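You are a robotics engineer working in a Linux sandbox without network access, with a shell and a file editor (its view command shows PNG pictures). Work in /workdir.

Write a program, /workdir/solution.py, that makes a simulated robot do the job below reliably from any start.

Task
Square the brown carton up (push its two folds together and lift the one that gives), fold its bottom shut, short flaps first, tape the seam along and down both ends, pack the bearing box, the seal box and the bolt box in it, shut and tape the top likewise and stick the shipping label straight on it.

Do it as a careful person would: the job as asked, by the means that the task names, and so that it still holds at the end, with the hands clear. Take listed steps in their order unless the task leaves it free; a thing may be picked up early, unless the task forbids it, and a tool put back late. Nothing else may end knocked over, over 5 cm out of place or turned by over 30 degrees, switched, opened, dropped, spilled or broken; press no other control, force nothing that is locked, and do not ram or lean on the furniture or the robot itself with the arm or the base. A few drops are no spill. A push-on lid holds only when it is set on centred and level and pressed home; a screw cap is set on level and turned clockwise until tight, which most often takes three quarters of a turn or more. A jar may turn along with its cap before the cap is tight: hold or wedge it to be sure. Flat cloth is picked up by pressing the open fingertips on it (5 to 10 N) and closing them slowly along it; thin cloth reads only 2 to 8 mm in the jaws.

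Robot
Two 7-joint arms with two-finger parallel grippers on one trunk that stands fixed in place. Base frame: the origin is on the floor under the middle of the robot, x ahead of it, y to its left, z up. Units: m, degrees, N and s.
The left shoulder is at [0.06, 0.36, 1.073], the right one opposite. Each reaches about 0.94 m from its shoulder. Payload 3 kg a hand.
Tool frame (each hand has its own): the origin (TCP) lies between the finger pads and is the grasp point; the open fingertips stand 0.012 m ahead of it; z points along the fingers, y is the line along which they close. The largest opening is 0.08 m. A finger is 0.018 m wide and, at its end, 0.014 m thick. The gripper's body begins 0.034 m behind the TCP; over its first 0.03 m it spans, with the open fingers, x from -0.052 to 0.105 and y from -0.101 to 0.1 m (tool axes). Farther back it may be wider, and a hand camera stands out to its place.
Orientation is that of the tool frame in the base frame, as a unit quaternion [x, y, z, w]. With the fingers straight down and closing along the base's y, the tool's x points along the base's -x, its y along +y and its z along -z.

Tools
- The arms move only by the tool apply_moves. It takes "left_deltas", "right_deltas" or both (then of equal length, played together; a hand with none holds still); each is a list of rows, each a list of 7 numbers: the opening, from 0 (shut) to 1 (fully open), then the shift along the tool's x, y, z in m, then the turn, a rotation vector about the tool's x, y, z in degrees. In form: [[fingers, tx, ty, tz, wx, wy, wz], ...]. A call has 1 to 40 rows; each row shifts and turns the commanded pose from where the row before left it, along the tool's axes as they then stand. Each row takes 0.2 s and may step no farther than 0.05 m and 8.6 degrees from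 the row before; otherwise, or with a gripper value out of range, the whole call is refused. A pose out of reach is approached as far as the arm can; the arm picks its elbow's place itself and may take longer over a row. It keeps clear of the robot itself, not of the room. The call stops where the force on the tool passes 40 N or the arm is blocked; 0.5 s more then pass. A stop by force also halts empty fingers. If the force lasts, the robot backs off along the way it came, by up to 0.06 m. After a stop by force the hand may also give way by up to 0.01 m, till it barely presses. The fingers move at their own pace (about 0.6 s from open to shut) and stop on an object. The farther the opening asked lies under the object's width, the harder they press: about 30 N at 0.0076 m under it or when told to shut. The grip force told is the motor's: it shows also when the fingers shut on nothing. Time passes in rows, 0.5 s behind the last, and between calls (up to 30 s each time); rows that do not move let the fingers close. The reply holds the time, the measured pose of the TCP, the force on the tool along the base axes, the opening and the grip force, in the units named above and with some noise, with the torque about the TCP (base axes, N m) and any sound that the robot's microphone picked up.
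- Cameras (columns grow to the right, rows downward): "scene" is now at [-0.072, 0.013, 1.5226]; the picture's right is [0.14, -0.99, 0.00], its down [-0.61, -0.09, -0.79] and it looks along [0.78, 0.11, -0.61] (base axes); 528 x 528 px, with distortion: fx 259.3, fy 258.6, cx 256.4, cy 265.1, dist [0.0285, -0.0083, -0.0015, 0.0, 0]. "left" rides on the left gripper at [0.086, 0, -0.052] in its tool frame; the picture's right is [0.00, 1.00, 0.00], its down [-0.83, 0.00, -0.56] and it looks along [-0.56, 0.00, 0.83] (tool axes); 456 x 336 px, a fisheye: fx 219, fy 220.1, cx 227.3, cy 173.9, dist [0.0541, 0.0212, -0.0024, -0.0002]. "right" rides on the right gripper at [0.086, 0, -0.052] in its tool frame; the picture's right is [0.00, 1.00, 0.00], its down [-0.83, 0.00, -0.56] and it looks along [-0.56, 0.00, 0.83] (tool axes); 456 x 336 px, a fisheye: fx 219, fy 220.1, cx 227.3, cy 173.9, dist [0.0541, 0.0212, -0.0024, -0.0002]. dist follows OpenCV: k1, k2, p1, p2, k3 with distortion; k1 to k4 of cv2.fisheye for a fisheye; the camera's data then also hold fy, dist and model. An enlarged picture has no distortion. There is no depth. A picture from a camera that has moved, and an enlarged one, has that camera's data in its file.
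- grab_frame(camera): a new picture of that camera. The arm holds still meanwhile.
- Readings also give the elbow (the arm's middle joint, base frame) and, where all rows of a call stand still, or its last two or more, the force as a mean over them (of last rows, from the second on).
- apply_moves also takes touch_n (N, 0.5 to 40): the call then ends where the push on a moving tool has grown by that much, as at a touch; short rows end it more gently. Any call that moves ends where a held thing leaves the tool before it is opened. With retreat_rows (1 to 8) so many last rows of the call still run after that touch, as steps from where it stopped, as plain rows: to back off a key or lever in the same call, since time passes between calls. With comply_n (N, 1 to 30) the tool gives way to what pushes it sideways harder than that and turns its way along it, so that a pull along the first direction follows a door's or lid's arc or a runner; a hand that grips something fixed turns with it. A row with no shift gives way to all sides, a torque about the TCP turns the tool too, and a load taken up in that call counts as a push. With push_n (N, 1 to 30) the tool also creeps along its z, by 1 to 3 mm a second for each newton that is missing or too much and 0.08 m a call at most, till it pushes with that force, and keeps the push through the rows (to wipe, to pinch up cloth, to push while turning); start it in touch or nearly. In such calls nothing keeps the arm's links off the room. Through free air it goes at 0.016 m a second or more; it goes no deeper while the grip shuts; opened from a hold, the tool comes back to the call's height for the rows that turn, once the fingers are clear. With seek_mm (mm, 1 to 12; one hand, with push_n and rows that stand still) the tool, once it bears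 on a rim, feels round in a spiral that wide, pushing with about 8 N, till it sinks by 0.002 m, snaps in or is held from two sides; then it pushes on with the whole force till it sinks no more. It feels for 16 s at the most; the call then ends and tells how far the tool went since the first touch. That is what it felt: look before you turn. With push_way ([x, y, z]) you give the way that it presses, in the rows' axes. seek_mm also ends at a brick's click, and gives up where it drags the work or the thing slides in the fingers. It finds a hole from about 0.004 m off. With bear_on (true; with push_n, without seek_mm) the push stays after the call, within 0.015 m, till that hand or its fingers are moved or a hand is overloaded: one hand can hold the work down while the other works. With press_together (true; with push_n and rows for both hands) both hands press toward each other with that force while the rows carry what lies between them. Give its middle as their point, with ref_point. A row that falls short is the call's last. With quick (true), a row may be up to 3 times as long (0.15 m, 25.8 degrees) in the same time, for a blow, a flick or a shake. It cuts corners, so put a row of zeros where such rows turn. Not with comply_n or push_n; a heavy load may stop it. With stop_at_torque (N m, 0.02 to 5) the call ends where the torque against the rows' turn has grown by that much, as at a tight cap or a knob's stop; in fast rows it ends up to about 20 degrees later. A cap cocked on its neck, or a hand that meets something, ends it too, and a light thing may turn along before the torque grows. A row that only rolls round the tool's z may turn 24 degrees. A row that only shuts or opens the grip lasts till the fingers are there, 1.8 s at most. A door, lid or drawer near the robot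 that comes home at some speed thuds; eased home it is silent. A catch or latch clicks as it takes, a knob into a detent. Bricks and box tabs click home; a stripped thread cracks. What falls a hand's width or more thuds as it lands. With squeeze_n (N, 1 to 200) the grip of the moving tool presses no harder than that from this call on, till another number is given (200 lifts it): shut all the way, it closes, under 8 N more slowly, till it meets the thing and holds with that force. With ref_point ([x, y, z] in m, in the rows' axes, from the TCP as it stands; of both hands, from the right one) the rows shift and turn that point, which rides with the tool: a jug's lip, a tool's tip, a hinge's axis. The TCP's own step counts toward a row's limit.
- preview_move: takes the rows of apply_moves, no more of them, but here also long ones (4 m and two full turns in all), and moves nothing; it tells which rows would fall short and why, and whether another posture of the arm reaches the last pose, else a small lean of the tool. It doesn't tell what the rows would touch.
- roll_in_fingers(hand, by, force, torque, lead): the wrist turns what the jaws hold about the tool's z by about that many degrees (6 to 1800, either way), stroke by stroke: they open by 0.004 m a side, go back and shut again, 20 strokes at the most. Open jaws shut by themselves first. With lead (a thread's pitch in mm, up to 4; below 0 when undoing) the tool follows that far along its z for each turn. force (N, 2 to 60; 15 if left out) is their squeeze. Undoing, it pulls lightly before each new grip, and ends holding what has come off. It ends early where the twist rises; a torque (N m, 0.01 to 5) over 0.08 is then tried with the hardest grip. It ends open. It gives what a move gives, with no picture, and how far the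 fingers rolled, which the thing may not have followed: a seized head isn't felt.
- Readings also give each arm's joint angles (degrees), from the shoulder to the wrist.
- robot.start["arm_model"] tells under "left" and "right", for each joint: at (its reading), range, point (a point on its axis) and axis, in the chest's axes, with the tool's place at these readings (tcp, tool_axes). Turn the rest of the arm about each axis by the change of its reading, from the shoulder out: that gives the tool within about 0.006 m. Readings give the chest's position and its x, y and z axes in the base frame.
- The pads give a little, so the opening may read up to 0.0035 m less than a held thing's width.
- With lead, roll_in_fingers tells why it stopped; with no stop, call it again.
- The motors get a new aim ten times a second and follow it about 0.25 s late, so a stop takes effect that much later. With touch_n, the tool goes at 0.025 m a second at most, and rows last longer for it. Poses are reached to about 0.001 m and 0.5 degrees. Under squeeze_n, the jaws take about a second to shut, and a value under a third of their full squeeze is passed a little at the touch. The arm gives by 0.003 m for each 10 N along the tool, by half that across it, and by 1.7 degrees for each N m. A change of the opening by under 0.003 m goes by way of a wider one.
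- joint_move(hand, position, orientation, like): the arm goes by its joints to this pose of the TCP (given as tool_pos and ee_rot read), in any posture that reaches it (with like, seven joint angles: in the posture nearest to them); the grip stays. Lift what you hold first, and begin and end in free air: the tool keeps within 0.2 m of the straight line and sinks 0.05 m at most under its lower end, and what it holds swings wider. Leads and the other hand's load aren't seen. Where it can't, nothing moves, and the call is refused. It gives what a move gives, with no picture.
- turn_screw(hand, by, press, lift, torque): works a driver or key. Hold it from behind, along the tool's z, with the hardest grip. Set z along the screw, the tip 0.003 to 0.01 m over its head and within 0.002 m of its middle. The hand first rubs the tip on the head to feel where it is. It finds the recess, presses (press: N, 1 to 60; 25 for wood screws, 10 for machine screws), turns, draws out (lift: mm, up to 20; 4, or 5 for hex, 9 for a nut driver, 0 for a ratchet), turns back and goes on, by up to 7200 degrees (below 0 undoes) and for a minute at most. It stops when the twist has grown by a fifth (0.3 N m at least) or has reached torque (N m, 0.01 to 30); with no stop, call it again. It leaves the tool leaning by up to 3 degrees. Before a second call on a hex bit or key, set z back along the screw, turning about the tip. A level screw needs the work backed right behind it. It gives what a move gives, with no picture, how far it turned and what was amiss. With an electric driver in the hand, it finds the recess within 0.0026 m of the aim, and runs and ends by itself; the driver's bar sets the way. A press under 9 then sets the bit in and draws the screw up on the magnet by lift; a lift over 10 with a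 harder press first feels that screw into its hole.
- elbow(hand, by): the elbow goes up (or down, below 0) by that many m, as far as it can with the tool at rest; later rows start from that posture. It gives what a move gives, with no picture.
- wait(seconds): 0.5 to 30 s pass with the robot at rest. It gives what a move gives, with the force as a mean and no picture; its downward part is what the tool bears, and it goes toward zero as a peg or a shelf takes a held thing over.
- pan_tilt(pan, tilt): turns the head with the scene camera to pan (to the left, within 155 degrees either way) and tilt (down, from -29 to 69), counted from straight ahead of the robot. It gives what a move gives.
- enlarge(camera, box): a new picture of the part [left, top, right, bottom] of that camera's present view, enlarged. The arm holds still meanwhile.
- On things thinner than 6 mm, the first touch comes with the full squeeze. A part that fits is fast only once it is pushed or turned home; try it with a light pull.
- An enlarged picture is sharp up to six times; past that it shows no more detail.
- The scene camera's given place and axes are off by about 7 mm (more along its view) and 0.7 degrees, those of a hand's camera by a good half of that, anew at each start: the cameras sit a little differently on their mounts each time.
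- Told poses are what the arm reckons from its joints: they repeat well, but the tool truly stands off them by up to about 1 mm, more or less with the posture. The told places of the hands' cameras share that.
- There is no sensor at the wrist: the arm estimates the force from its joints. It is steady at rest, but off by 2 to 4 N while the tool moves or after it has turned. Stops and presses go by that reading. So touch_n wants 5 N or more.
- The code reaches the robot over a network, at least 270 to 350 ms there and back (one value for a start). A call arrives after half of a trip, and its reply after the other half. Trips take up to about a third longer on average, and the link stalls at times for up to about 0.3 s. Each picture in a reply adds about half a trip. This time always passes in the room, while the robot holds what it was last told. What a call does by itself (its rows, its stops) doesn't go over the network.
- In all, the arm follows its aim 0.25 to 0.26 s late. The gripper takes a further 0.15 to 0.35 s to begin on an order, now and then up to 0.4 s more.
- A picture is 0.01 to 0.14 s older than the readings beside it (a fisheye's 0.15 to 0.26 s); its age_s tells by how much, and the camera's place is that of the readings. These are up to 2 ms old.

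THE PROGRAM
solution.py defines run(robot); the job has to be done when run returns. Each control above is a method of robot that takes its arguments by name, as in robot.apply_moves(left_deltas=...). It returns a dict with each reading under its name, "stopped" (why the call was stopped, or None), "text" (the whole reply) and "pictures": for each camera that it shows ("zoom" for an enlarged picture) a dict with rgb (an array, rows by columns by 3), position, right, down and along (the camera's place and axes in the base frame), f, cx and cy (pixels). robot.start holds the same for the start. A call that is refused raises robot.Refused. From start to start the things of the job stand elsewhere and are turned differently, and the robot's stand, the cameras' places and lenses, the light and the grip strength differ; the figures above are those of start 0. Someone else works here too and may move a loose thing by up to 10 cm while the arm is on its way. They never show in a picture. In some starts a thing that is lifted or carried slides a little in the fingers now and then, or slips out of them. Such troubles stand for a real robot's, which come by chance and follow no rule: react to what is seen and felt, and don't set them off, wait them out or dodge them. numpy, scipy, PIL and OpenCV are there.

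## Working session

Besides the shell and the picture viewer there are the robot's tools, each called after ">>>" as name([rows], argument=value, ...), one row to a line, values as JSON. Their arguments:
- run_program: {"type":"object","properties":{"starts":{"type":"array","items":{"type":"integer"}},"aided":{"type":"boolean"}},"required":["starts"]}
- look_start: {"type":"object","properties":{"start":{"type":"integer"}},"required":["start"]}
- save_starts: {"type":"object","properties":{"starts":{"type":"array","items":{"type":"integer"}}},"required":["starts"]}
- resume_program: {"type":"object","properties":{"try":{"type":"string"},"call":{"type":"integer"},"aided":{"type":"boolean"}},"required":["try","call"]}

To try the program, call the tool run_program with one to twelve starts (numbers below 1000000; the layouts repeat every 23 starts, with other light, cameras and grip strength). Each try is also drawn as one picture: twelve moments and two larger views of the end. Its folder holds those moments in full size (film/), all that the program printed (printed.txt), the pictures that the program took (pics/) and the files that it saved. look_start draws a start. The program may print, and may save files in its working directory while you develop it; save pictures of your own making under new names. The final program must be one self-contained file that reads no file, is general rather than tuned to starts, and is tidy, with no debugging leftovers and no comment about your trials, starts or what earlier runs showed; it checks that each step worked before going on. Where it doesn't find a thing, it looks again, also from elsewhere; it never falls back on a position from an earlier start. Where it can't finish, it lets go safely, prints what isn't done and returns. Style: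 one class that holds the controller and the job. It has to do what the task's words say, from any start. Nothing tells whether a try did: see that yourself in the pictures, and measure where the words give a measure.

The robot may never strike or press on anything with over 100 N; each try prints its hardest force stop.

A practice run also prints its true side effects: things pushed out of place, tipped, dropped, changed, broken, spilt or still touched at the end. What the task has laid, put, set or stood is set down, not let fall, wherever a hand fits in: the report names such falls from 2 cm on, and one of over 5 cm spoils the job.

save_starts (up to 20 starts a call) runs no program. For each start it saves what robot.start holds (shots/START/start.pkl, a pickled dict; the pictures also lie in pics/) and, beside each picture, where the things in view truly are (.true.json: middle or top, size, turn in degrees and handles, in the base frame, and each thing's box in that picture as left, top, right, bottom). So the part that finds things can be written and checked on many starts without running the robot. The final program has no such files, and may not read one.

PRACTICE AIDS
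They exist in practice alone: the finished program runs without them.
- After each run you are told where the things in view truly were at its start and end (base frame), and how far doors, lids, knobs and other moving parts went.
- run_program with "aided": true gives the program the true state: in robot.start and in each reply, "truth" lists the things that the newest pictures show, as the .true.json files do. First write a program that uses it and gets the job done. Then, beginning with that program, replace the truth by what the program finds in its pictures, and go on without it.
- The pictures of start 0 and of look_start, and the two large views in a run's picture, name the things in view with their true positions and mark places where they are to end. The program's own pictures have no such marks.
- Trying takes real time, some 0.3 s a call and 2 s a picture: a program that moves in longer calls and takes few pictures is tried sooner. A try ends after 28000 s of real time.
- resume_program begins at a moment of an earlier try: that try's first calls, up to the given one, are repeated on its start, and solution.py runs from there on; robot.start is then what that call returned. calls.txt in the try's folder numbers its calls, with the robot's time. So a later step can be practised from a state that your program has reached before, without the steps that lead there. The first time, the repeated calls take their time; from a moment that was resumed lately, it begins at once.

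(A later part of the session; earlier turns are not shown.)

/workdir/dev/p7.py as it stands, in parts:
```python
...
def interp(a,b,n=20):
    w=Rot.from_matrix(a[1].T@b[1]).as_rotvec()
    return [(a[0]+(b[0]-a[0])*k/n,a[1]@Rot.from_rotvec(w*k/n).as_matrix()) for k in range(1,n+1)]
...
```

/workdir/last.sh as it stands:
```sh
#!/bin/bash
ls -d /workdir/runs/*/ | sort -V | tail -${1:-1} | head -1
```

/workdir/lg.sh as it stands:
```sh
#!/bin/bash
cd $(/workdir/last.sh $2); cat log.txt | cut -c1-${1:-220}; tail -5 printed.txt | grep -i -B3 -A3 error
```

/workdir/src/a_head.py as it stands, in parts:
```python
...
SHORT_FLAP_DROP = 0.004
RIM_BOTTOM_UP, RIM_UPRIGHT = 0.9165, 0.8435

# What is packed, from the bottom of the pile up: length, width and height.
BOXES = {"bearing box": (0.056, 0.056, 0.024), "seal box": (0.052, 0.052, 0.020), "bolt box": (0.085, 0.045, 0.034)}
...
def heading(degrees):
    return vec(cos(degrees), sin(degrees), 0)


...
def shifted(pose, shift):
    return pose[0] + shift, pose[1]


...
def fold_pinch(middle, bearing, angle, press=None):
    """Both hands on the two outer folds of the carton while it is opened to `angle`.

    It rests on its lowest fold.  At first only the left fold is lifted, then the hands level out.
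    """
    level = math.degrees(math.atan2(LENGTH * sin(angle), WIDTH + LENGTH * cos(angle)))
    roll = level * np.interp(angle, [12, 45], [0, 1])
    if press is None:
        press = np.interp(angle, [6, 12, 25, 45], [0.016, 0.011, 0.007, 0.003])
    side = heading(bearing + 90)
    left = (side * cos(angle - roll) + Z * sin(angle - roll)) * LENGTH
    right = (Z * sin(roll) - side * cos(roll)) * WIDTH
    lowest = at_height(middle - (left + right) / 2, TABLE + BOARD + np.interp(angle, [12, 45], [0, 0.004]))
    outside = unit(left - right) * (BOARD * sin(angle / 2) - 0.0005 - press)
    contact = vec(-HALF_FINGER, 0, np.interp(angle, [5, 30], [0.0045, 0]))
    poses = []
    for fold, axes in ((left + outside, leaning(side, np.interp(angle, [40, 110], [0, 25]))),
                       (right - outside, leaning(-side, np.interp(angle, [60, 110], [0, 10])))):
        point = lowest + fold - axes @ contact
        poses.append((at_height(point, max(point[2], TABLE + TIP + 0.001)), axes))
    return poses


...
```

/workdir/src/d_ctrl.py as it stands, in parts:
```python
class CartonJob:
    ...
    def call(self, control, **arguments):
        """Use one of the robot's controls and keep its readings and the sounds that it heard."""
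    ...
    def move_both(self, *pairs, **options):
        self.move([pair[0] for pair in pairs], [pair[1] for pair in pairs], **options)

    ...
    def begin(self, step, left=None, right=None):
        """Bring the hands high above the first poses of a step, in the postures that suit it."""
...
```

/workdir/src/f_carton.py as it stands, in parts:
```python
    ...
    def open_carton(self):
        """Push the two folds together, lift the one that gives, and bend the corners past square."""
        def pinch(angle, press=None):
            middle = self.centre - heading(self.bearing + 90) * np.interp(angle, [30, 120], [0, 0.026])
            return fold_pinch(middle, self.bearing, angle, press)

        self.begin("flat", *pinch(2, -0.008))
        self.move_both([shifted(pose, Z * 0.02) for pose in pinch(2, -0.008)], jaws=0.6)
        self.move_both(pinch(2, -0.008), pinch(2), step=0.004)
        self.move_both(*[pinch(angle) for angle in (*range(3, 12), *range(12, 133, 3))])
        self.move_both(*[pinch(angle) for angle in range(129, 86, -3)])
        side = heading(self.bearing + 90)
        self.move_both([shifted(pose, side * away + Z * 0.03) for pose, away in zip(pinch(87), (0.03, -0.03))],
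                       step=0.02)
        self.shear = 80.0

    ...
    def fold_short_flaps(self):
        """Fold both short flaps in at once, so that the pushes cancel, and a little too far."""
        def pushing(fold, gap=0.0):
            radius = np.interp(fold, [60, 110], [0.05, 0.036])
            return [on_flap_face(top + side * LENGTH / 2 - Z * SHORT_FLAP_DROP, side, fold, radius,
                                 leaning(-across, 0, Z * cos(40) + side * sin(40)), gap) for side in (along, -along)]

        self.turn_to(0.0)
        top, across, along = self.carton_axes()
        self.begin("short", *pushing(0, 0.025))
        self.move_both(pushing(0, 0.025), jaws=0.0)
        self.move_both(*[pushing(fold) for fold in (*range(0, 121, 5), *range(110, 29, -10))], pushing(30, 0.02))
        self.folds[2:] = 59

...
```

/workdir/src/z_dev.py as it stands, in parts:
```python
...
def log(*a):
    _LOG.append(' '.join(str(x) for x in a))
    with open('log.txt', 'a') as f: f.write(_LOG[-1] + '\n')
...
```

>>> resume_program(try="044_start9", call=25, aided=true)

```text
start 9: the program ran to its end; ended at 185 s after 32 calls; force stops 0; side effects: none; picture: runs/045_start9/film.png
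truly, at the start (base frame, m): bearing box middle [0.65, 0.34, 0.752], turned -93.0 degrees; brown carton inside top [0.685, 0.06, 0.818], turned -90.0 degrees; seal box middle [0.66, 0.24, 0.75], turned -86.0 degrees; bolt box middle [0.91, 0.175, 0.757], turned -93.0 degrees; shipping label middle [0.815, 0.335, 0.815], turned -90.0 degrees; brown carton back bottom flap middle [0.641, -0.09, 0.751], turned to 0.0 degrees (shut 90.0, open 0.0); brown carton right bottom flap middle [0.645, -0.12, 0.744], turned to -0.0 degrees (shut 90.0, open 0.0); brown carton front bottom flap middle [0.641, 0.06, 0.742], turned to 0.0 degrees (shut 90.0, open 0.0); brown carton left bottom flap middle [0.645, 0.09, 0.748], turned to 0.0 degrees (shut 90.0, open 0.0); brown carton back wall middle [0.73, -0.09, 0.751], turned to 178.0 degrees (shut 90.0, open 0.0); brown carton left wall middle [0.73, 0.09, 0.748], turned to 2.0 degrees (shut 90.0, open 0.0); brown carton back top flap middle [0.819, -0.09, 0.751], turned to 0.0 degrees (shut 90.0, open 0.0); brown carton front top flap middle [0.819, 0.06, 0.742], turned to 0.0 degrees (shut 90.0, open 0.0); brown carton left top flap middle [0.815, 0.09, 0.748], turned to 0.0 degrees (shut 90.0, open 0.0); blue tape gun middle [0.754, -0.356, 0.769], turned 10.0 degrees
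truly, at the end (base frame, m): brown carton middle [0.663, -0.082, 0.742], turned -90.0 degrees; bearing box middle [0.65, 0.34, 0.752], turned -93.0 degrees; seal box middle [0.66, 0.24, 0.75], turned -86.0 degrees; bolt box middle [0.91, 0.175, 0.757], turned -93.0 degrees; shipping label middle [0.815, 0.335, 0.815], turned -90.0 degrees; brown carton back wall middle [0.663, -0.076, 0.895], turned to 87.9 degrees (shut 90.0, open 0.0); brown carton back bottom flap middle [0.574, -0.076, 0.895], turned to 0.0 degrees (shut 90.0, open 0.0); brown carton back top flap middle [0.751, -0.076, 0.895], turned to 0.0 degrees (shut 90.0, open 0.0); brown carton right wall middle [0.662, -0.186, 0.819], turned to 92.1 degrees (shut 90.0, open 0.0); brown carton right bottom flap middle [0.577, -0.185, 0.819], turned to 0.0 degrees (shut 90.0, open 0.0); brown carton right top flap middle [0.747, -0.186, 0.819], turned to 0.0 degrees (shut 90.0, open 0.0); brown carton left wall middle [0.663, 0.028, 0.819], turned to 92.1 degrees (shut 90.0, open 0.0); brown carton left bottom flap middle [0.578, 0.028, 0.819], turned to -0.0 degrees (shut 90.0, open 0.0); brown carton left top flap middle [0.748, 0.028, 0.819], turned to -0.0 degrees (shut 90.0, open 0.0); brown carton front bottom flap middle [0.574, -0.081, 0.742], turned to 0.1 degrees (shut 90.0, open 0.0); blue tape gun middle [0.754, -0.356, 0.769], turned 10.0 degrees
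truly, parts that move: brown carton back bottom flap turns from 90 (shut) to 0 (open) degrees: 0 at the start, 0 to 0 on the way, 0 at the end; brown carton right bottom flap turns from 90 (shut) to 0 (open) degrees: -0 at the start, -0 to -0 on the way, 0 at the end; brown carton front bottom flap turns from 90 (shut) to 0 (open) degrees: 0 at the start, 0 to 0.1 on the way, 0.1 at the end; brown carton left bottom flap turns from 90 (shut) to 0 (open) degrees: 0 at the start, 0 to 0 on the way, -0 at the end; brown carton back wall turns from 90 (shut) to 0 (open) degrees: 178 at the start, 45 to 178 on the way, 87.9 at the end; brown carton left wall turns from 90 (shut) to 0 (open) degrees: 2 at the start, 2 to 135 on the way, 92.1 at the end; brown carton back top flap turns from 90 (shut) to 0 (open) degrees: 0 at the start, 0 to 0 on the way, 0 at the end; brown carton front top flap turns from 90 (shut) to 0 (open) degrees: 0 at the start, 0 to 0.1 on the way, 0 at the end
```

```bash
cd /workdir; ./lg.sh 150 | grep -E "GOAL|lying|FAIL|rror"
```

```text
    lying [ 0.6622 -0.0572  0.    ] -0.572938697683476 83.0 [('back', 'top', array([ 0.713, -0.076,  0.894])), ('back', 'bottom', array([ 0.611, -0.07
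GOAL 105 0 from 83.0 got 105.6 rest 92.1
GOAL 125 0 from 92.1 got 127.3 rest 92.1
GOAL 125 10 from 92.1 got 127.2 rest 92.1
GOAL 125 30 from 92.1 got 127.2 rest 92.1
```

```bash
cd /workdir; python3 - <<'P'
s=open('src/f_carton.py').read()
s=s.replace("""*range(12, 133, 3))])
""","""*range(12, 133, 3))])
        self.call("wait", seconds=CREASE_TIME)
""")
s=s.replace("""        self.move_both(*[pushing(fold) for fold in (*range(0, 121, 5), *range(110, 29, -10))], pushing(30, 0.02))
""","""        self.move_both(*[pushing(fold) for fold in range(0, 121, 5)])
        self.call("wait", seconds=CREASE_TIME)
        self.move_both(*[pushing(fold) for fold in range(110, 29, -10)], pushing(30, 0.02))
""")
open('src/f_carton.py','w').write(s)
s=open('src/a_head.py').read()
s=s.replace("RIM_BOTTOM_UP, RIM_UPRIGHT = 0.9165, 0.8435\n","RIM_BOTTOM_UP, RIM_UPRIGHT = 0.9165, 0.8435\nCREASE_TIME = 12.0\n")
open('src/a_head.py','w').write(s)
P
./build.py --from 44 1 --to 6 --nosave
```

```text
resume 044_start9 call ['16', '35.9', 's', 'apply_moves']
```

>>> resume_program(try="044_start9", call=16, aided=true)

```text
start 9: the program ran to its end; ended at 51 s after 8 calls; force stops 1, the hardest at 40 N; side effects: pk carton is still touched; pk carton right is still touched; pk carton back is still touched; pk carton left is still touched; picture: runs/046_start9/film.png
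truly, at the start (base frame, m): bearing box middle [0.65, 0.34, 0.752], turned -93.0 degrees; brown carton inside top [0.685, 0.06, 0.818], turned -90.0 degrees; seal box middle [0.66, 0.24, 0.75], turned -86.0 degrees; bolt box middle [0.91, 0.175, 0.757], turned -93.0 degrees; shipping label middle [0.815, 0.335, 0.815], turned -90.0 degrees; brown carton back bottom flap middle [0.641, -0.09, 0.751], turned to 0.0 degrees (shut 90.0, open 0.0); brown carton right bottom flap middle [0.645, -0.12, 0.744], turned to -0.0 degrees (shut 90.0, open 0.0); brown carton front bottom flap middle [0.641, 0.06, 0.742], turned to 0.0 degrees (shut 90.0, open 0.0); brown carton left bottom flap middle [0.645, 0.09, 0.748], turned to 0.0 degrees (shut 90.0, open 0.0); brown carton back wall middle [0.73, -0.09, 0.751], turned to 178.0 degrees (shut 90.0, open 0.0); brown carton left wall middle [0.73, 0.09, 0.748], turned to 2.0 degrees (shut 90.0, open 0.0); brown carton back top flap middle [0.819, -0.09, 0.751], turned to 0.0 degrees (shut 90.0, open 0.0); brown carton front top flap middle [0.819, 0.06, 0.742], turned to 0.0 degrees (shut 90.0, open 0.0); brown carton left top flap middle [0.815, 0.09, 0.748], turned to 0.0 degrees (shut 90.0, open 0.0); blue tape gun middle [0.754, -0.356, 0.769], turned 10.0 degrees
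truly, at the end (base frame, m): brown carton middle [0.663, 0.015, 0.742], turned -90.0 degrees; bearing box middle [0.65, 0.34, 0.752], turned -93.0 degrees; brown carton inside top [0.618, 0.015, 0.818], turned -90.0 degrees; seal box middle [0.66, 0.24, 0.75], turned -86.0 degrees; shipping label middle [0.815, 0.335, 0.815], turned -90.0 degrees; brown carton left wall middle [0.663, 0.045, 0.748], turned to 2.0 degrees (shut 90.0, open 0.0); brown carton right wall middle [0.663, -0.165, 0.744], turned to 2.0 degrees (shut 90.0, open 0.0); brown carton back wall middle [0.663, -0.135, 0.751], turned to 178.0 degrees (shut 90.0, open 0.0); brown carton left top flap middle [0.748, 0.045, 0.748], turned to 0.0 degrees (shut 90.0, open 0.0); brown carton right top flap middle [0.748, -0.165, 0.744], turned to 0.0 degrees (shut 90.0, open 0.0); brown carton right bottom flap middle [0.578, -0.165, 0.744], turned to 0.0 degrees (shut 90.0, open 0.0); brown carton left bottom flap middle [0.578, 0.045, 0.748], turned to 0.0 degrees (shut 90.0, open 0.0); brown carton back top flap middle [0.751, -0.135, 0.751], turned to 0.0 degrees (shut 90.0, open 0.0); brown carton back bottom flap middle [0.574, -0.135, 0.751], turned to 0.0 degrees (shut 90.0, open 0.0); brown carton front top flap middle [0.752, 0.015, 0.742], turned to 0.1 degrees (shut 90.0, open 0.0); brown carton front bottom flap middle [0.574, 0.015, 0.742], turned to 0.1 degrees (shut 90.0, open 0.0)
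truly, parts that move: brown carton back bottom flap turns from 90 (shut) to 0 (open) degrees: 0 at the start, 0 to 0 on the way, 0 at the end; brown carton right bottom flap turns from 90 (shut) to 0 (open) degrees: -0 at the start, -0 to -0 on the way, 0 at the end; brown carton front bottom flap turns from 90 (shut) to 0 (open) degrees: 0 at the start, 0 to 0.1 on the way, 0.1 at the end; brown carton left bottom flap turns from 90 (shut) to 0 (open) degrees: 0 at the start, 0 to 0 on the way, 0 at the end; brown carton back wall turns from 90 (shut) to 0 (open) degrees: 178 at the start, 178 to 178 on the way, 178 at the end; brown carton left wall turns from 90 (shut) to 0 (open) degrees: 2 at the start, 2 to 2 on the way, 2 at the end; brown carton back top flap turns from 90 (shut) to 0 (open) degrees: 0 at the start, 0 to 0 on the way, 0 at the end; brown carton front top flap turns from 90 (shut) to 0 (open) degrees: 0 at the start, 0 to 0.1 on the way, 0.1 at the end
```

```bash
cd /workdir; ./lg.sh 190 | grep -v park | tail -n +10
```

```text
(no output)
```

```bash
cd /workdir; ./lg.sh 250; cut -c1-170 runs/011*/log.txt | head -20; cut -c1-170 runs/010*/log.txt | head -30
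```

```text
== 1 opening the carton t=35.9
  open_carton:434      jm left [ -1  10  13 100  -2  70 -77]
  open_carton:434      jm right [-10   8  11 103  -2  69 -88]
  open_carton:434      t42 | l [ 661  136 1107] e[-0.4 -0.3  0.3] F[-3  7  3] o80 | r [ 661 -257 1106] e[ 0.  -0.5 -0.1] F[0 0 5] o80 w2.0[0.1,0.0,0.0,0.0]
  open_carton:435      t46 | l [661 137 775] e[-0.4  0.1 -0.6] F[-2  6  4] o48 | r [ 661 -257  772] e[ 0.1 -0.5 -0.7] F[ 0 -1  3] o48 w2.0[0.1,0.0,0.0,0.0]
      TEXT ['stopped in row 11 (left hand): the force on the tool passed its limit at 40 N (the readings are from after the stop); the commanded pose is now the measured one']
  open_carton:436      t49 | l [663 128 755] e[0. 0. 0.] F[-4  8  5] o48 | r [ 663 -249  753] e[0. 0. 0.] F[ 2 -2  4] o48 w2.0[0.1,0.0,0.0,0.0]
FAILED stopped in row 11 (left hand): the force on the tool passed its limit at 40 N (the readings are from after the stop); the commanded pose is now the measured one {'left': array([ 11,  45,  10, 102, -15,  34, -59]), 'right': array([  1,  42,   9
15 wall 13.7 tilt 12 e 10.9 F 16.2 3.0 7.3
25 wall 21.6 tilt 17 e 8.2 F 11.4 4.7 4.8
40 wall 37.6 tilt 18 e 5.1 F 6.1 2.2 6.5
60 wall 58.6 tilt 23 e 4.4 F 5.5 3.7 7.9
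80 wall 80.6 tilt 31 e 3.7 F 4.2 4.9 8.0
95 wall 98.2 tilt 35 e 1.0 F -0.6 2.5 6.7
90 wall 93.6 tilt 34 e 0.6 F -0.5 1.6 6.7
95 wall 98.8 tilt 35 e 0.3 F -0.2 1.9 5.2
105 wall 108.9 tilt 38 e 0.1 F -1.5 1.1 5.1
115 wall 120.2 tilt 40 e 0.7 F -1.4 2.1 3.4
125 wall 135.0 tilt 43 e 2.1 F 3.0 4.5 5.6
120 wall 129.8 tilt 42 e 0.3 F -2.2 1.7 5.5
    walls 65.9 65.9 bot LRFB [0.0, 0.0, -0.0, 0.0] top [0.0, -0.0, -0.0, 0.0] [[0.73, 0.05, 0.742], -90.0, 0]
    walls 65.9 65.9 bot LRFB [0.0, 0.0, -0.0, 0.0] top [0.0, -0.0, -0.0, 0.0] [[0.73, 0.05, 0.742], -90.0, 0]
5 t 10.2 | l p[0.7313 0.1721 0.7622] e[ 1.3 13.1 -1.8] F[ 0.4 18.8  2.3] o0.0481 | r p[ 0.7314 -0.2048  0.7523] e[  1.4 -14.3  -0.7] F[  2.2 -21.3   8.8] o0.0481
    walls 4.3 None bot LRFB [0.0, None, 0.0, 0.0] top [0.0, None, 0.0, 0.0] [[0.731, 0.059, 0.746], -90.0, 3]
9 t 11.7 | l p[0.7309 0.1723 0.7763] e[ 0.9  6.3 -0.9] F[1.  9.9 0.5] o0.0481 | r p[ 0.7313 -0.2038  0.7525] e[ 1.3 -7.7 -0.5] F[  2.  -10.3   6.9] o0.0481
    walls 8.2 None bot LRFB [0.0, None, 0.0, 0.0] top [0.0, None, 0.0, 0.0] [[0.731, 0.06, 0.754], -90.0, 6]
15 t 13.2 | l p[0.73   0.1734 0.7962] e[ 0.   3.4 -0.4] F[0.  3.3 1.5] o0.0481 | r p[ 0.7302 -0.2017  0.7523] e[ 0.2 -5.6 -0.7] F[ 2.5 -6.7  6.6] o0.0481
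    walls 8.2 None bot LRFB [0.0, None, 0.0, 0.0] top [0.0, None, 0.0, 0.0] [[0.73, 0.061, 0.768], -90.0, 10]
25 t 14.7 | l p[0.7308 0.1766 0.8278] e[0.8 3.6 0.2] F[-0.7  6.5  2.3] o0.0481 | r p[ 0.73   -0.1946  0.753 ] e[ 0.  -5.6 -0.9] F[ 2.9 -5.7  4.3] o0.0481
    walls 8.2 None bot LRFB [0.0, None, 0.0, 0.0] top [0.0, None, 0.0, 0.0] [[0.731, 0.066, 0.79], -90.0, 14]
40 t 16.5 | l p[0.7307 0.1764 0.87  ] e[0.7 3.4 1.3] F[-0.7  4.1  3.6] o0.0481 | r p[ 0.7305 -0.1687  0.7543] e[ 0.5 -5.4 -0.6] F[ 2.8 -5.   4.6] o0.0479
    walls 37.1 None bot LRFB [0.0, None, 0.0, 0.0] top [0.0, None, 0.0, 0.0] [[0.731, 0.08, 0.8], -90.0, 34]
60 t 19.4 | l p[0.7323 0.1777 0.9228] e[2.3 4.7 7.2] F[-1.1  6.8 12.6] o0.0481 | r p[ 0.732  -0.1166  0.7661] e[  2.  -11.5   0.6] F[  3.6 -15.    6.1] o0.0481
    walls 62.5 62.5 bot LRFB [0.0, 0.0, 0.0, 0.0] top [0.0, None, 0.0, 0.0] [[0.732, 0.107, 0.826], -90.0, 53]
90 t 22.4 | l p[0.7321 0.1769 0.9512] e[2.1 3.9 7.5] F[ 1.   5.6 14.6] o0.0481 | r p[ 0.7357 -0.0218  0.792 ] e[  5.7 -13.8   8.2] F[  1.7 -20.3  18.5] o0.0481
    walls 101.7 101.7 bot LRFB [0.0, 0.0, 0.0, 0.0] top [0.0, None, 0.0, 0.0] [[0.733, 0.134, 0.84], -89.0, 70]
80 t 24.6 | l p[0.7331 0.1758 0.9518] e[ 3.1  2.8 11.3] F[ 0.9  4.6 19.9] o0.0481 | r p[ 0.7301 -0.0417  0.7781] e[ 0.1 -1.5  0.1] F[4.  0.6 5.1] o0.0481
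    walls 94.2 94.2 bot LRFB [0.0, 0.0, 0.0, 0.0] top [0.0, 0.1, 0.0, 0.0] [[0.733, 0.133, 0.841], -90.0, 70]
70 t 26.4 | l p[0.7328 0.1773 0.9454] e[ 2.8  4.3 14.4] F[-1.2  8.5 26.9] o0.0481 | r p[ 0.7294 -0.0733  0.771 ] e[-0.6 -0.4 -0.8] F[2.9 5.  3.7] o0.0481
    walls 79.5 79.5 bot LRFB [0.0, 0.0, 0.0, 0.0] top [0.0, 0.1, 0.0, 0.0] [[0.733, 0.126, 0.838], -90.0, 66]
60 t 28.1 | l p[0.7334 0.1793 0.9273] e[ 3.4  6.3 11.7] F[-1.3 10.5 20.2] o0.0481 | r p[ 0.7293 -0.1062  0.7651] e[-0.7 -1.1 -0.4] F[2.6 2.  4.7] o0.0481
    walls 65.9 65.9 bot LRFB [0.0, 0.0, 0.0, 0.0] top [0.0, 0.1, 0.0, 0.0] [[0.734, 0.112, 0.828], -90.0, 55]
50 t 29.8 | l p[0.7327 0.1792 0.9018] e[2.7 6.2 7.2] F[ 0.9  8.8 11.4] o0.0481 | r p[ 0.7304 -0.138   0.7598] e[ 0.4 -2.4  0.1] F[ 4.9 -1.1  5.2] o0.0481
    walls 52.3 52.3 bot LRFB [0.0, 0.0, 0.0, 0.0] top [0.0, 0.1, 0.0, 0.0] [[0.734, 0.097, 0.815], -89.0, 44]
40 t 31.5 | l p[0.7314 0.177  0.8718] e[1.4 4.  3.1] F[0.3 5.1 7.6] o0.0481 | r p[ 0.7299 -0.1656  0.7545] e[-0.1 -2.3 -0.4] F[3.7 0.  4.1] o0.0481
    walls 38.7 38.7 bot LRFB [0.0, 0.0, 0.0, 0.0] top [0.0, 0.1, 0.0, 0.0] [[0.733, 0.082, 0.8], -89.0, 34]
    walls 38.8 38.8 bot LRFB [0.0, 0.0, 0.0, 0.0] top [0.0, 0.1, 0.0, 0.0] [[0.733, 0.081, 0.8], -89.0, 33]
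```

```bash
cd /workdir; cat > exp/x2.py <<'P'
def x2(s):
    def pinch(angle, press=None):
        middle = s.centre - heading(s.bearing + 90) * np.interp(angle, [30, 120], [0, 0.026])
        return fold_pinch(middle, s.bearing, angle, press)
    s.begin("flat", *pinch(2, -0.008))
    s.move_both([shifted(pose, Z * 0.02) for pose in pinch(2, -0.008)], jaws=0.6)
    s.move_both(pinch(2, -0.008))
    for P in (0.006,0.008,0.010,0.012,0.014):
        log('PRESS',P)
        pr=lambda a:np.interp(a,[12,25,45],[P,min(P,0.007),0.003])
        s.move_both(pinch(2,P), step=0.004)
        for aa in ((3,4,5),(6,7,8),(9,10,12),(14,16,18),(20,22,25)):
            s.move_both(*[pinch(a,pr(a)) for a in aa])
        if s.truth['brown carton left wall']['now']>18: break
        s.move_both(*[pinch(a,0.004) for a in range(22,1,-4)],pinch(2,-0.004))
EXPERIMENT={1:x2}
P
./build.py --from 44 1 --to 1 --nosave --exp exp/x2.py
```

```text
resume 044_start9 call ['16', '35.9', 's', 'apply_moves']
```

>>> resume_program(try="044_start9", call=16, aided=true)

```text
start 9: the program ran to its end; ended at 67 s after 18 calls; force stops 0; side effects: pk carton is still touched; pk carton back is still touched; pk carton left is still touched; picture: runs/047_start9/film.png
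truly, at the start (base frame, m): bearing box middle [0.65, 0.34, 0.752], turned -93.0 degrees; brown carton inside top [0.685, 0.06, 0.818], turned -90.0 degrees; seal box middle [0.66, 0.24, 0.75], turned -86.0 degrees; bolt box middle [0.91, 0.175, 0.757], turned -93.0 degrees; shipping label middle [0.815, 0.335, 0.815], turned -90.0 degrees; brown carton back bottom flap middle [0.641, -0.09, 0.751], turned to 0.0 degrees (shut 90.0, open 0.0); brown carton right bottom flap middle [0.645, -0.12, 0.744], turned to -0.0 degrees (shut 90.0, open 0.0); brown carton front bottom flap middle [0.641, 0.06, 0.742], turned to 0.0 degrees (shut 90.0, open 0.0); brown carton left bottom flap middle [0.645, 0.09, 0.748], turned to 0.0 degrees (shut 90.0, open 0.0); brown carton back wall middle [0.73, -0.09, 0.751], turned to 178.0 degrees (shut 90.0, open 0.0); brown carton left wall middle [0.73, 0.09, 0.748], turned to 2.0 degrees (shut 90.0, open 0.0); brown carton back top flap middle [0.819, -0.09, 0.751], turned to 0.0 degrees (shut 90.0, open 0.0); brown carton front top flap middle [0.819, 0.06, 0.742], turned to 0.0 degrees (shut 90.0, open 0.0); brown carton left top flap middle [0.815, 0.09, 0.748], turned to 0.0 degrees (shut 90.0, open 0.0); blue tape gun middle [0.754, -0.356, 0.769], turned 10.0 degrees
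truly, at the end (base frame, m): bearing box middle [0.65, 0.34, 0.752], turned -93.0 degrees; brown carton inside top [0.617, -0.006, 0.845], turned -90.0 degrees; seal box middle [0.66, 0.24, 0.75], turned -86.0 degrees; bolt box middle [0.91, 0.175, 0.757], turned -93.0 degrees; shipping label middle [0.815, 0.335, 0.815], turned -90.0 degrees; brown carton left wall middle [0.661, 0.041, 0.812], turned to 22.2 degrees (shut 90.0, open 0.0); brown carton right wall middle [0.661, -0.161, 0.749], turned to 22.2 degrees (shut 90.0, open 0.0); brown carton back wall middle [0.661, -0.135, 0.79], turned to 157.8 degrees (shut 90.0, open 0.0); brown carton left top flap middle [0.746, 0.041, 0.812], turned to 0.0 degrees (shut 90.0, open 0.0); brown carton left bottom flap middle [0.576, 0.041, 0.812], turned to 0.0 degrees (shut 90.0, open 0.0); brown carton right top flap middle [0.746, -0.16, 0.749], turned to 0.0 degrees (shut 90.0, open 0.0); brown carton right bottom flap middle [0.576, -0.16, 0.749], turned to 0.0 degrees (shut 90.0, open 0.0); brown carton back top flap middle [0.75, -0.135, 0.79], turned to 0.0 degrees (shut 90.0, open 0.0); brown carton back bottom flap middle [0.572, -0.135, 0.79], turned to 0.0 degrees (shut 90.0, open 0.0); brown carton front top flap middle [0.75, 0.016, 0.771], turned to 0.0 degrees (shut 90.0, open 0.0); brown carton front bottom flap middle [0.572, 0.016, 0.771], turned to 0.1 degrees (shut 90.0, open 0.0)
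truly, parts that move: brown carton back bottom flap turns from 90 (shut) to 0 (open) degrees: 0 at the start, 0 to 0 on the way, 0 at the end; brown carton right bottom flap turns from 90 (shut) to 0 (open) degrees: -0 at the start, -0 to -0 on the way, 0 at the end; brown carton front bottom flap turns from 90 (shut) to 0 (open) degrees: 0 at the start, 0 to 0.1 on the way, 0.1 at the end; brown carton left bottom flap turns from 90 (shut) to 0 (open) degrees: 0 at the start, 0 to 0 on the way, 0 at the end; brown carton back wall turns from 90 (shut) to 0 (open) degrees: 178 at the start, 157.8 to 178 on the way, 157.8 at the end; brown carton left wall turns from 90 (shut) to 0 (open) degrees: 2 at the start, 2 to 22.2 on the way, 22.2 at the end; brown carton back top flap turns from 90 (shut) to 0 (open) degrees: 0 at the start, 0 to 0 on the way, 0 at the end; brown carton front top flap turns from 90 (shut) to 0 (open) degrees: 0 at the start, 0 to 0.1 on the way, 0 at the end
```

```bash
cd /workdir; ./lg.sh 190 | tail -n +6 | cut -c24-
```

```text
t46 | l [662 136 756] e[ 0.7 -0.2  0.7] F[-4  6  4] o48 | r [ 661 -257  753] e[-0.1 -0.3 -0.2] F[ 2 -1  5] o48 w2.0[0.1,0.0,0.0,-0.0]

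t48 | l [662 128 754] e[ 0.9  5.8 -0.9] F[-4 20  6] o48 | r [ 661 -249  753] e[ 0.4 -6.4 -0.3] F[  0 -12   5] o48 w2.0[0.1,0.0,0.0,-0.0]
t49 | l [662 129 765] e[ 0.8  6.3 -1.1] F[-3 18  2] o48 | r [ 661 -249  753] e[ 0.4 -6.4 -0.4] F[  2 -14   4] o48 w2.0[0.1,0.0,0.0,-0.0]
t51 | l [662 128 775] e[ 1.1  6.7 -1.4] F[-4 17  3] o48 | r [ 661 -249  753] e[ 0.4 -7.  -0.4] F[  1 -14   4] o48 w2.0[0.1,0.0,0.0,-0.0]
t52 | l [662 128 789] e[ 0.8  7.5 -0.8] F[-3 18  3] o48 | r [ 662 -248  752] e[ 0.5 -7.7 -0.6] F[  0 -14   5] o48 w2.0[0.1,0.0,0.0,-0.0]
t54 | l [662 127 803] e[ 1.   7.6 -0.9] F[-4 21  3] o48 | r [ 662 -248  752] e[ 0.5 -9.3 -0.6] F[  0 -16   5] o48 w2.0[0.1,0.0,0.0,-0.0]
t55 | l [662 127 813] e[ 1.1  9.9 -1.1] F[-4 27  2] o48 | r [ 661 -247  759] e[  0.3 -10.   -2.7] F[ -1 -17   1] o48 w3.0[0.1,0.0,0.0,-0.0]
t58 | l [661 132 755] e[-0.3  0.  -0.1] F[-4  5  4] o48 | r [ 661 -253  752] e[ 0.4 -0.3 -0.5] F[2 0 5] o48 w2.2[0.1,0.0,0.0,-0.0]

t59 | l [662 128 755] e[1.3 8.  0.1] F[-5 22  6] o48 | r [ 662 -248  752] e[ 1.1 -8.  -0.6] F[  2 -16   6] o48 w2.2[0.1,0.0,0.0,-0.0]
t60 | l [662 128 765] e[ 1.4  7.9 -1.3] F[-3 22  2] o48 | r [ 662 -249  752] e[ 1.1 -8.3 -0.6] F[  1 -14   5] o48 w4.8[0.1,0.0,0.0,-0.0]
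t62 | l [662 128 776] e[ 1.   7.8 -0.5] F[-4 20  2] o48 | r [ 662 -248  752] e[ 0.8 -8.7 -0.6] F[  0 -16   5] o48 w7.8[0.1,0.0,0.0,-0.0]
t63 | l [663 127 789] e[ 1.6  8.1 -0.3] F[-2 21  2] o48 | r [ 662 -248  753] e[ 1.2 -9.5 -0.4] F[  0 -18   5] o48 w11.5[0.1,0.0,0.0,-0.0]
t65 | l [662 126 803] e[ 1.5  8.  -0.3] F[-2 22  5] o48 | r [ 662 -247  752] e[ 0.8 -9.3 -0.7] F[  3 -17   6] o48 w15.4[0.1,0.0,0.0,-0.0]
t66 | l [662 125 814] e[ 0.9  8.5 -0.1] F[-3 22  5] o48 | r [ 662 -244  762] e[ 0.6 -8.1 -0.6] F[  2 -13   4] o48 w22.1[0.1,0.0,0.0,-0.0]
```

```bash
cd /workdir; sed -i 's/press = np.interp(angle, \[6, 12, 25, 45\], \[0.016, 0.011, 0.007, 0.003\])/press = np.interp(angle, [9, 25, 45], [0.012, 0.007, 0.003])/' src/a_head.py; ./build.py --from 44 1 --to 6 --nosave
```

```text
resume 044_start9 call ['16', '35.9', 's', 'apply_moves']
```

>>> resume_program(try="044_start9", call=16, aided=true)

```text
start 9: the program ran to its end; ended at 209 s after 71 calls; force stops 1, the hardest at 45 N; side effects: pk carton front bottom is still touched; picture: runs/048_start9/film.png
truly, at the start (base frame, m): bearing box middle [0.65, 0.34, 0.752], turned -93.0 degrees; brown carton inside top [0.685, 0.06, 0.818], turned -90.0 degrees; seal box middle [0.66, 0.24, 0.75], turned -86.0 degrees; bolt box middle [0.91, 0.175, 0.757], turned -93.0 degrees; shipping label middle [0.815, 0.335, 0.815], turned -90.0 degrees; brown carton back bottom flap middle [0.641, -0.09, 0.751], turned to 0.0 degrees (shut 90.0, open 0.0); brown carton right bottom flap middle [0.645, -0.12, 0.744], turned to -0.0 degrees (shut 90.0, open 0.0); brown carton front bottom flap middle [0.641, 0.06, 0.742], turned to 0.0 degrees (shut 90.0, open 0.0); brown carton left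 bottom flap middle [0.645, 0.09, 0.748], turned to 0.0 degrees (shut 90.0, open 0.0); brown carton back wall middle [0.73, -0.09, 0.751], turned to 178.0 degrees (shut 90.0, open 0.0); brown carton left wall middle [0.73, 0.09, 0.748], turned to 2.0 degrees (shut 90.0, open 0.0); brown carton back top flap middle [0.819, -0.09, 0.751], turned to 0.0 degrees (shut 90.0, open 0.0); brown carton front top flap middle [0.819, 0.06, 0.742], turned to 0.0 degrees (shut 90.0, open 0.0); brown carton left top flap middle [0.815, 0.09, 0.748], turned to 0.0 degrees (shut 90.0, open 0.0); blue tape gun middle [0.754, -0.356, 0.769], turned 10.0 degrees
truly, at the end (base frame, m): brown carton middle [0.638, -0.108, 0.866], turned -26.0 degrees; bearing box middle [0.65, 0.34, 0.752], turned -93.0 degrees; brown carton inside top [0.671, -0.039, 0.911], turned -26.0 degrees; seal box middle [0.66, 0.24, 0.75], turned -86.0 degrees; bolt box middle [0.91, 0.175, 0.757], turned -93.0 degrees; shipping label middle [0.815, 0.335, 0.815], turned -90.0 degrees; brown carton front bottom flap middle [0.648, -0.086, 0.947], turned to 39.0 degrees (shut 90.0, open 0.0); brown carton back bottom flap middle [0.711, 0.027, 0.955], turned to -0.7 degrees (shut 90.0, open 0.0); brown carton left bottom flap middle [0.612, -0.011, 0.914], turned to 88.5 degrees (shut 90.0, open 0.0); brown carton right bottom flap middle [0.737, -0.069, 0.918], turned to 82.8 degrees (shut 90.0, open 0.0); brown carton back wall middle [0.711, 0.027, 0.866], turned to 92.6 degrees (shut 90.0, open 0.0); brown carton left wall middle [0.579, 0.007, 0.866], turned to 87.4 degrees (shut 90.0, open 0.0); brown carton right wall middle [0.77, -0.088, 0.866], turned to 87.4 degrees (shut 90.0, open 0.0); brown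 carton back top flap middle [0.711, 0.027, 0.778], turned to 0.7 degrees (shut 90.0, open 0.0); brown carton front top flap middle [0.638, -0.107, 0.778], turned to 0.8 degrees (shut 90.0, open 0.0); brown carton left top flap middle [0.579, 0.007, 0.782], turned to 0.0 degrees (shut 90.0, open 0.0)
truly, parts that move: brown carton back bottom flap turns from 90 (shut) to 0 (open) degrees: 0 at the start, -0.7 to 0.1 on the way, -0.7 at the end; brown carton right bottom flap turns from 90 (shut) to 0 (open) degrees: -0 at the start, -0 to 110.5 on the way, 82.8 at the end; brown carton front bottom flap turns from 90 (shut) to 0 (open) degrees: 0 at the start, 0 to 58.1 on the way, 39 at the end; brown carton left bottom flap turns from 90 (shut) to 0 (open) degrees: 0 at the start, 0 to 111.6 on the way, 88.5 at the end; brown carton back wall turns from 90 (shut) to 0 (open) degrees: 178 at the start, 45 to 178 on the way, 92.6 at the end; brown carton left wall turns from 90 (shut) to 0 (open) degrees: 2 at the start, 2 to 135 on the way, 87.4 at the end; brown carton back top flap turns from 90 (shut) to 0 (open) degrees: 0 at the start, 0 to 2.5 on the way, 0.7 at the end; brown carton front top flap turns from 90 (shut) to 0 (open) degrees: 0 at the start, 0 to 1.1 on the way, 0.8 at the end
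```

```bash
cd /workdir; ./lg.sh 190 | grep -v park | tail -n +6
```

```text
  open_carton:436      t48 | l [662 128 755] e[ 1.4 11.9  0.1] F[-5 30  8] o48 | r [ 662 -248  753] e[  0.9 -11.9  -0.4] F[ -3 -22   6] o48 w2.0[0.1,0.0,0.0,-0.0]
  open_carton:437      t60 | l [665   7 897] e[3.8 7.  3.7] F[-4 25 11] o48 | r [ 662 -182  894] e[ 1.3 -9.7 -1.9] F[  0 -20   2] o48 w135.0[0.1,0.0,0.0,-0.0]
  open_carton:439      t76 | l [661  64 863] e[ 0.1  0.4 -0.6] F[-3  5  5] o48 | r [ 661 -217  865] e[ 0.3 -0.  -0.7] F[2 0 7] o48 w83.7[0.0,0.1,0.0,-0.0]
  open_carton:441      t78 | l [661  93 893] e[-0.2 -0.2 -0.9] F[-3  5  4] o48 | r [ 661 -247  895] e[-0.1 -0.2 -0.4] F[2 1 4] o48 w83.7[0.0,0.1,0.0,-0.0]
== 2 squaring its corners t=77.9
    lying [ 0.6603 -0.06    0.    ] 0.572938697683476 83.7 [('back', 'top', array([ 0.711, -0.076,  0.895])), ('back', 'bottom', array([ 0.61 , -0.077,  0.895]))]
  true_corners:456     jm right [  6  17  18  92  -5  72 -66]
  true_corners:457     t90 | r [ 661 -127  923] e[ 0.1 -0.6 -0.2] F[1 1 4] o48 w83.7[0.0,0.1,0.0,0.0]
  true_corners:458     t93 | r [ 661 -108  910] e[0.6 0.3 4.4] F[ 0  0 13] o48 w90.9[0.0,0.1,0.0,0.0]
  true_corners:459     t95 | r [ 661 -108  920] e[-0.   0.2  0.8] F[2 0 3] o48 w90.8[0.0,0.1,0.0,0.0]
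    lying [ 0.66   -0.0606  0.    ] 0.572938697683476 90.8 [('back', 'top', array([ 0.711, -0.058,  0.895])), ('back', 'bottom', array([ 0.609, -0.059,  0.895]))]
== 3 standing it bottom up t=101.2
  stand_bottom_u:481   jm left [  57    1  -47  123   74   40 -148]
  stand_bottom_u:481   jm right [  79   14  -89  121   78   65 -156]
  stand_bottom_u:481   t111 | l [ 658   83 1106] e[ 0.3 -0.  -0.2] F[-2  8  6] o80 | r [ 660 -204 1107] e[-0.1  0.3  0.1] F[2 1 7] o80 w90.8[0.0,0.1,0.0,0.0]
  stand_bottom_u:482   t114 | l [657  83 821] e[0.  0.4 0.7] F[-2  6  6] o80 | r [ 660 -204  820] e[-0.  -0.1  0.1] F[0 2 6] o80 w90.8[0.0,0.1,0.0,0.0]
  tip:467              t116 | l [658  63 820] e[ 0.5  4.8 -0.1] F[-3 15  5] o80 | r [ 660 -184  820] e[ 0.4 -5.   0.1] F[ 1 -8  7] o80 w89.9[0.0,0.1,0.0,0.0]
  tip:470              t121 | l [662  64 877] e[0.7 5.2 0.1] F[-1 12  4] o80 | r [ 662 -183  877] e[ 0.7 -4.6 -0. ] F[ -3 -10   9] o80 w89.7[0.0,0.1,0.0,0.0]
  tip:474              t122 | l [662  64 868] e[0.7 5.2 1.2] F[ 0 13  7] o80 | r [ 663 -183  868] e[ 1.  -4.6  0.9] F[-2 -8 12] o80 w89.8[0.0,0.1,0.0,0.0]
  tip:475              t124 | l [661  82 867] e[-0.9  0.2 -0.6] F[-1  1  2] o80 | r [ 662 -202  867] e[ 0.3 -0.5  0.2] F[-3  0  8] o80 w89.8[0.0,0.1,0.0,0.0]
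== 4 folding the short bottom flaps t=123.6
    stand [ 0.6593 -0.06    0.    ] 0.0 z [np.float64(0.816), np.float64(0.917), np.float64(0.917)] shear 89.8 folds [0.  0.1 0.  0. ]
  fold_short_fla:536   jm left [  6  10   0 106  44  67 -13]
  fold_short_fla:536   jm right [  0  10  -8 104  43  76 -22]
  fold_short_fla:536   t138 | l [ 659   92 1107] e[0.1 0.2 0.2] F[1 0 0] o80 | r [ 659 -212 1107] e[-0.1 -0.4  0.5] F[-3  2  3] o80 w89.8[0.0,0.1,0.0,0.0]
  fold_short_fla:537   t139 | l [659  92 972] e[-0.1  0.2  0.6] F[0 1 1] o0 | r [ 660 -213  972] e[ 0.2 -0.6  0.5] F[-3  0  4] o0 w89.8[0.0,0.1,0.0,0.0]
  fold_short_fla:538   t145 | l [659  12 921] e[-0.4 -1.7  2.4] F[ 2 -4  6] o0 | r [ 659 -131  920] e[-0.4  2.5  2.2] F[-2  2  8] o0 w89.8[1.7,0.1,110.3,109.1]
  fold_short_fla:540   t161 | l [659  53 979] e[-0.   0.4 -0.1] F[ 2 -1 -1] o0 | r [ 660 -172  978] e[ 0.4 -0.2 -1. ] F[-4  0  3] o0 w89.7[1.5,0.1,66.6,65.9]
== 5 folding the long bottom flaps t=161.1
    stand [ 0.66  -0.061  0.   ] 0.0 z [np.float64(0.816), np.float64(0.917), np.float64(0.917)] shear 89.7 folds [ 1.5  0.1 66.6 65.9]
  turn_to:516          jm right [ 42   8 -14 103   2  69 -62]
  turn_to:517          t175 | r [583 -61 976] e[-0.2 -0.1  0. ] F[0 0 5] o48 w89.7[1.5,0.1,66.6,65.9]
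  turn_to:518          t177 | r [583 -61 976] e[-0.1 -0.2  0. ] F[0 2 5] o3 w89.7[0.4,0.1,66.6,65.9]
  turn_to:519          t181 | r [ 627 -129  977] e[-0.1  0.2 -0.4] F[0 0 7] o3 w87.2[0.0,0.1,66.5,65.8]
  turn_to:521          t182 | r [ 627 -129  977] e[-0.2  0.3 -0.4] F[1 1 7] o40 w87.2[0.0,0.1,66.5,65.8]
    stand [ 0.6625 -0.062   0.    ] 65.22485943116808 z [np.float64(0.816), np.float64(0.917), np.float64(0.816), np.float64(0.917)] shear 87.2 folds [ 0.   0.1 66.5 65.8]
  fold_long_flap:561   jm left [ 10  24  18  81  -7  76 -87]
  fold_long_flap:561   jm right [  8  -3  -2 122  34  50 -79]
  fold_long_flap:561   t195 | l [ 682  -20 1106] e[-0.3 -0.2 -0.4] F[-2  8  4] o80 | r [ 627 -139 1107] e[0.1 0.  0.4] F[-2  1  5] o80 w87.2[0.0,0.1,66.5,65.8]
  fold_long_flap:562   t197 | l [682 -20 978] e[ 0.1 -0.5  0. ] F[-2  7  4] o80 | r [ 626 -138 1013] e[-0.5  0.4  0.8] F[-1  1  7] o80 w87.2[0.0,0.1,66.5,65.8]
  fold_long_flap:563   t199 | l [683 -19 929] e[0.6 0.  1.1] F[-4  6  8] o80 w87.4[-0.0,-0.1,89.0,89.2]
  fold_long_flap:565   t205 | l [682 -19 923] e[ 0.  -0.1  1.9] F[-3  7 10] o80 | r [654 -82 968] e[0.5 0.4 2.6] F[ 0 -1 10] o80 w87.4[58.1,-0.1,94.6,93.9]
      TEXT ['stopped in row 3 (right hand): the force on the tool passed its limit at 45 N (the readings are from after the stop) (hand on the other arm); the commanded pose is now the measu
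  fold_long_flap:567   t207 | l [681 -14 968] e[0. 0. 0.] F[-3  9  2] o80 w87.4[38.2,-0.7,88.5,82.6]
FAILED stopped in row 3 (right hand): the force on the tool passed its limit at 45 N (the readings are from after the stop) (hand on the other arm); the commanded pose is now the measured on
```

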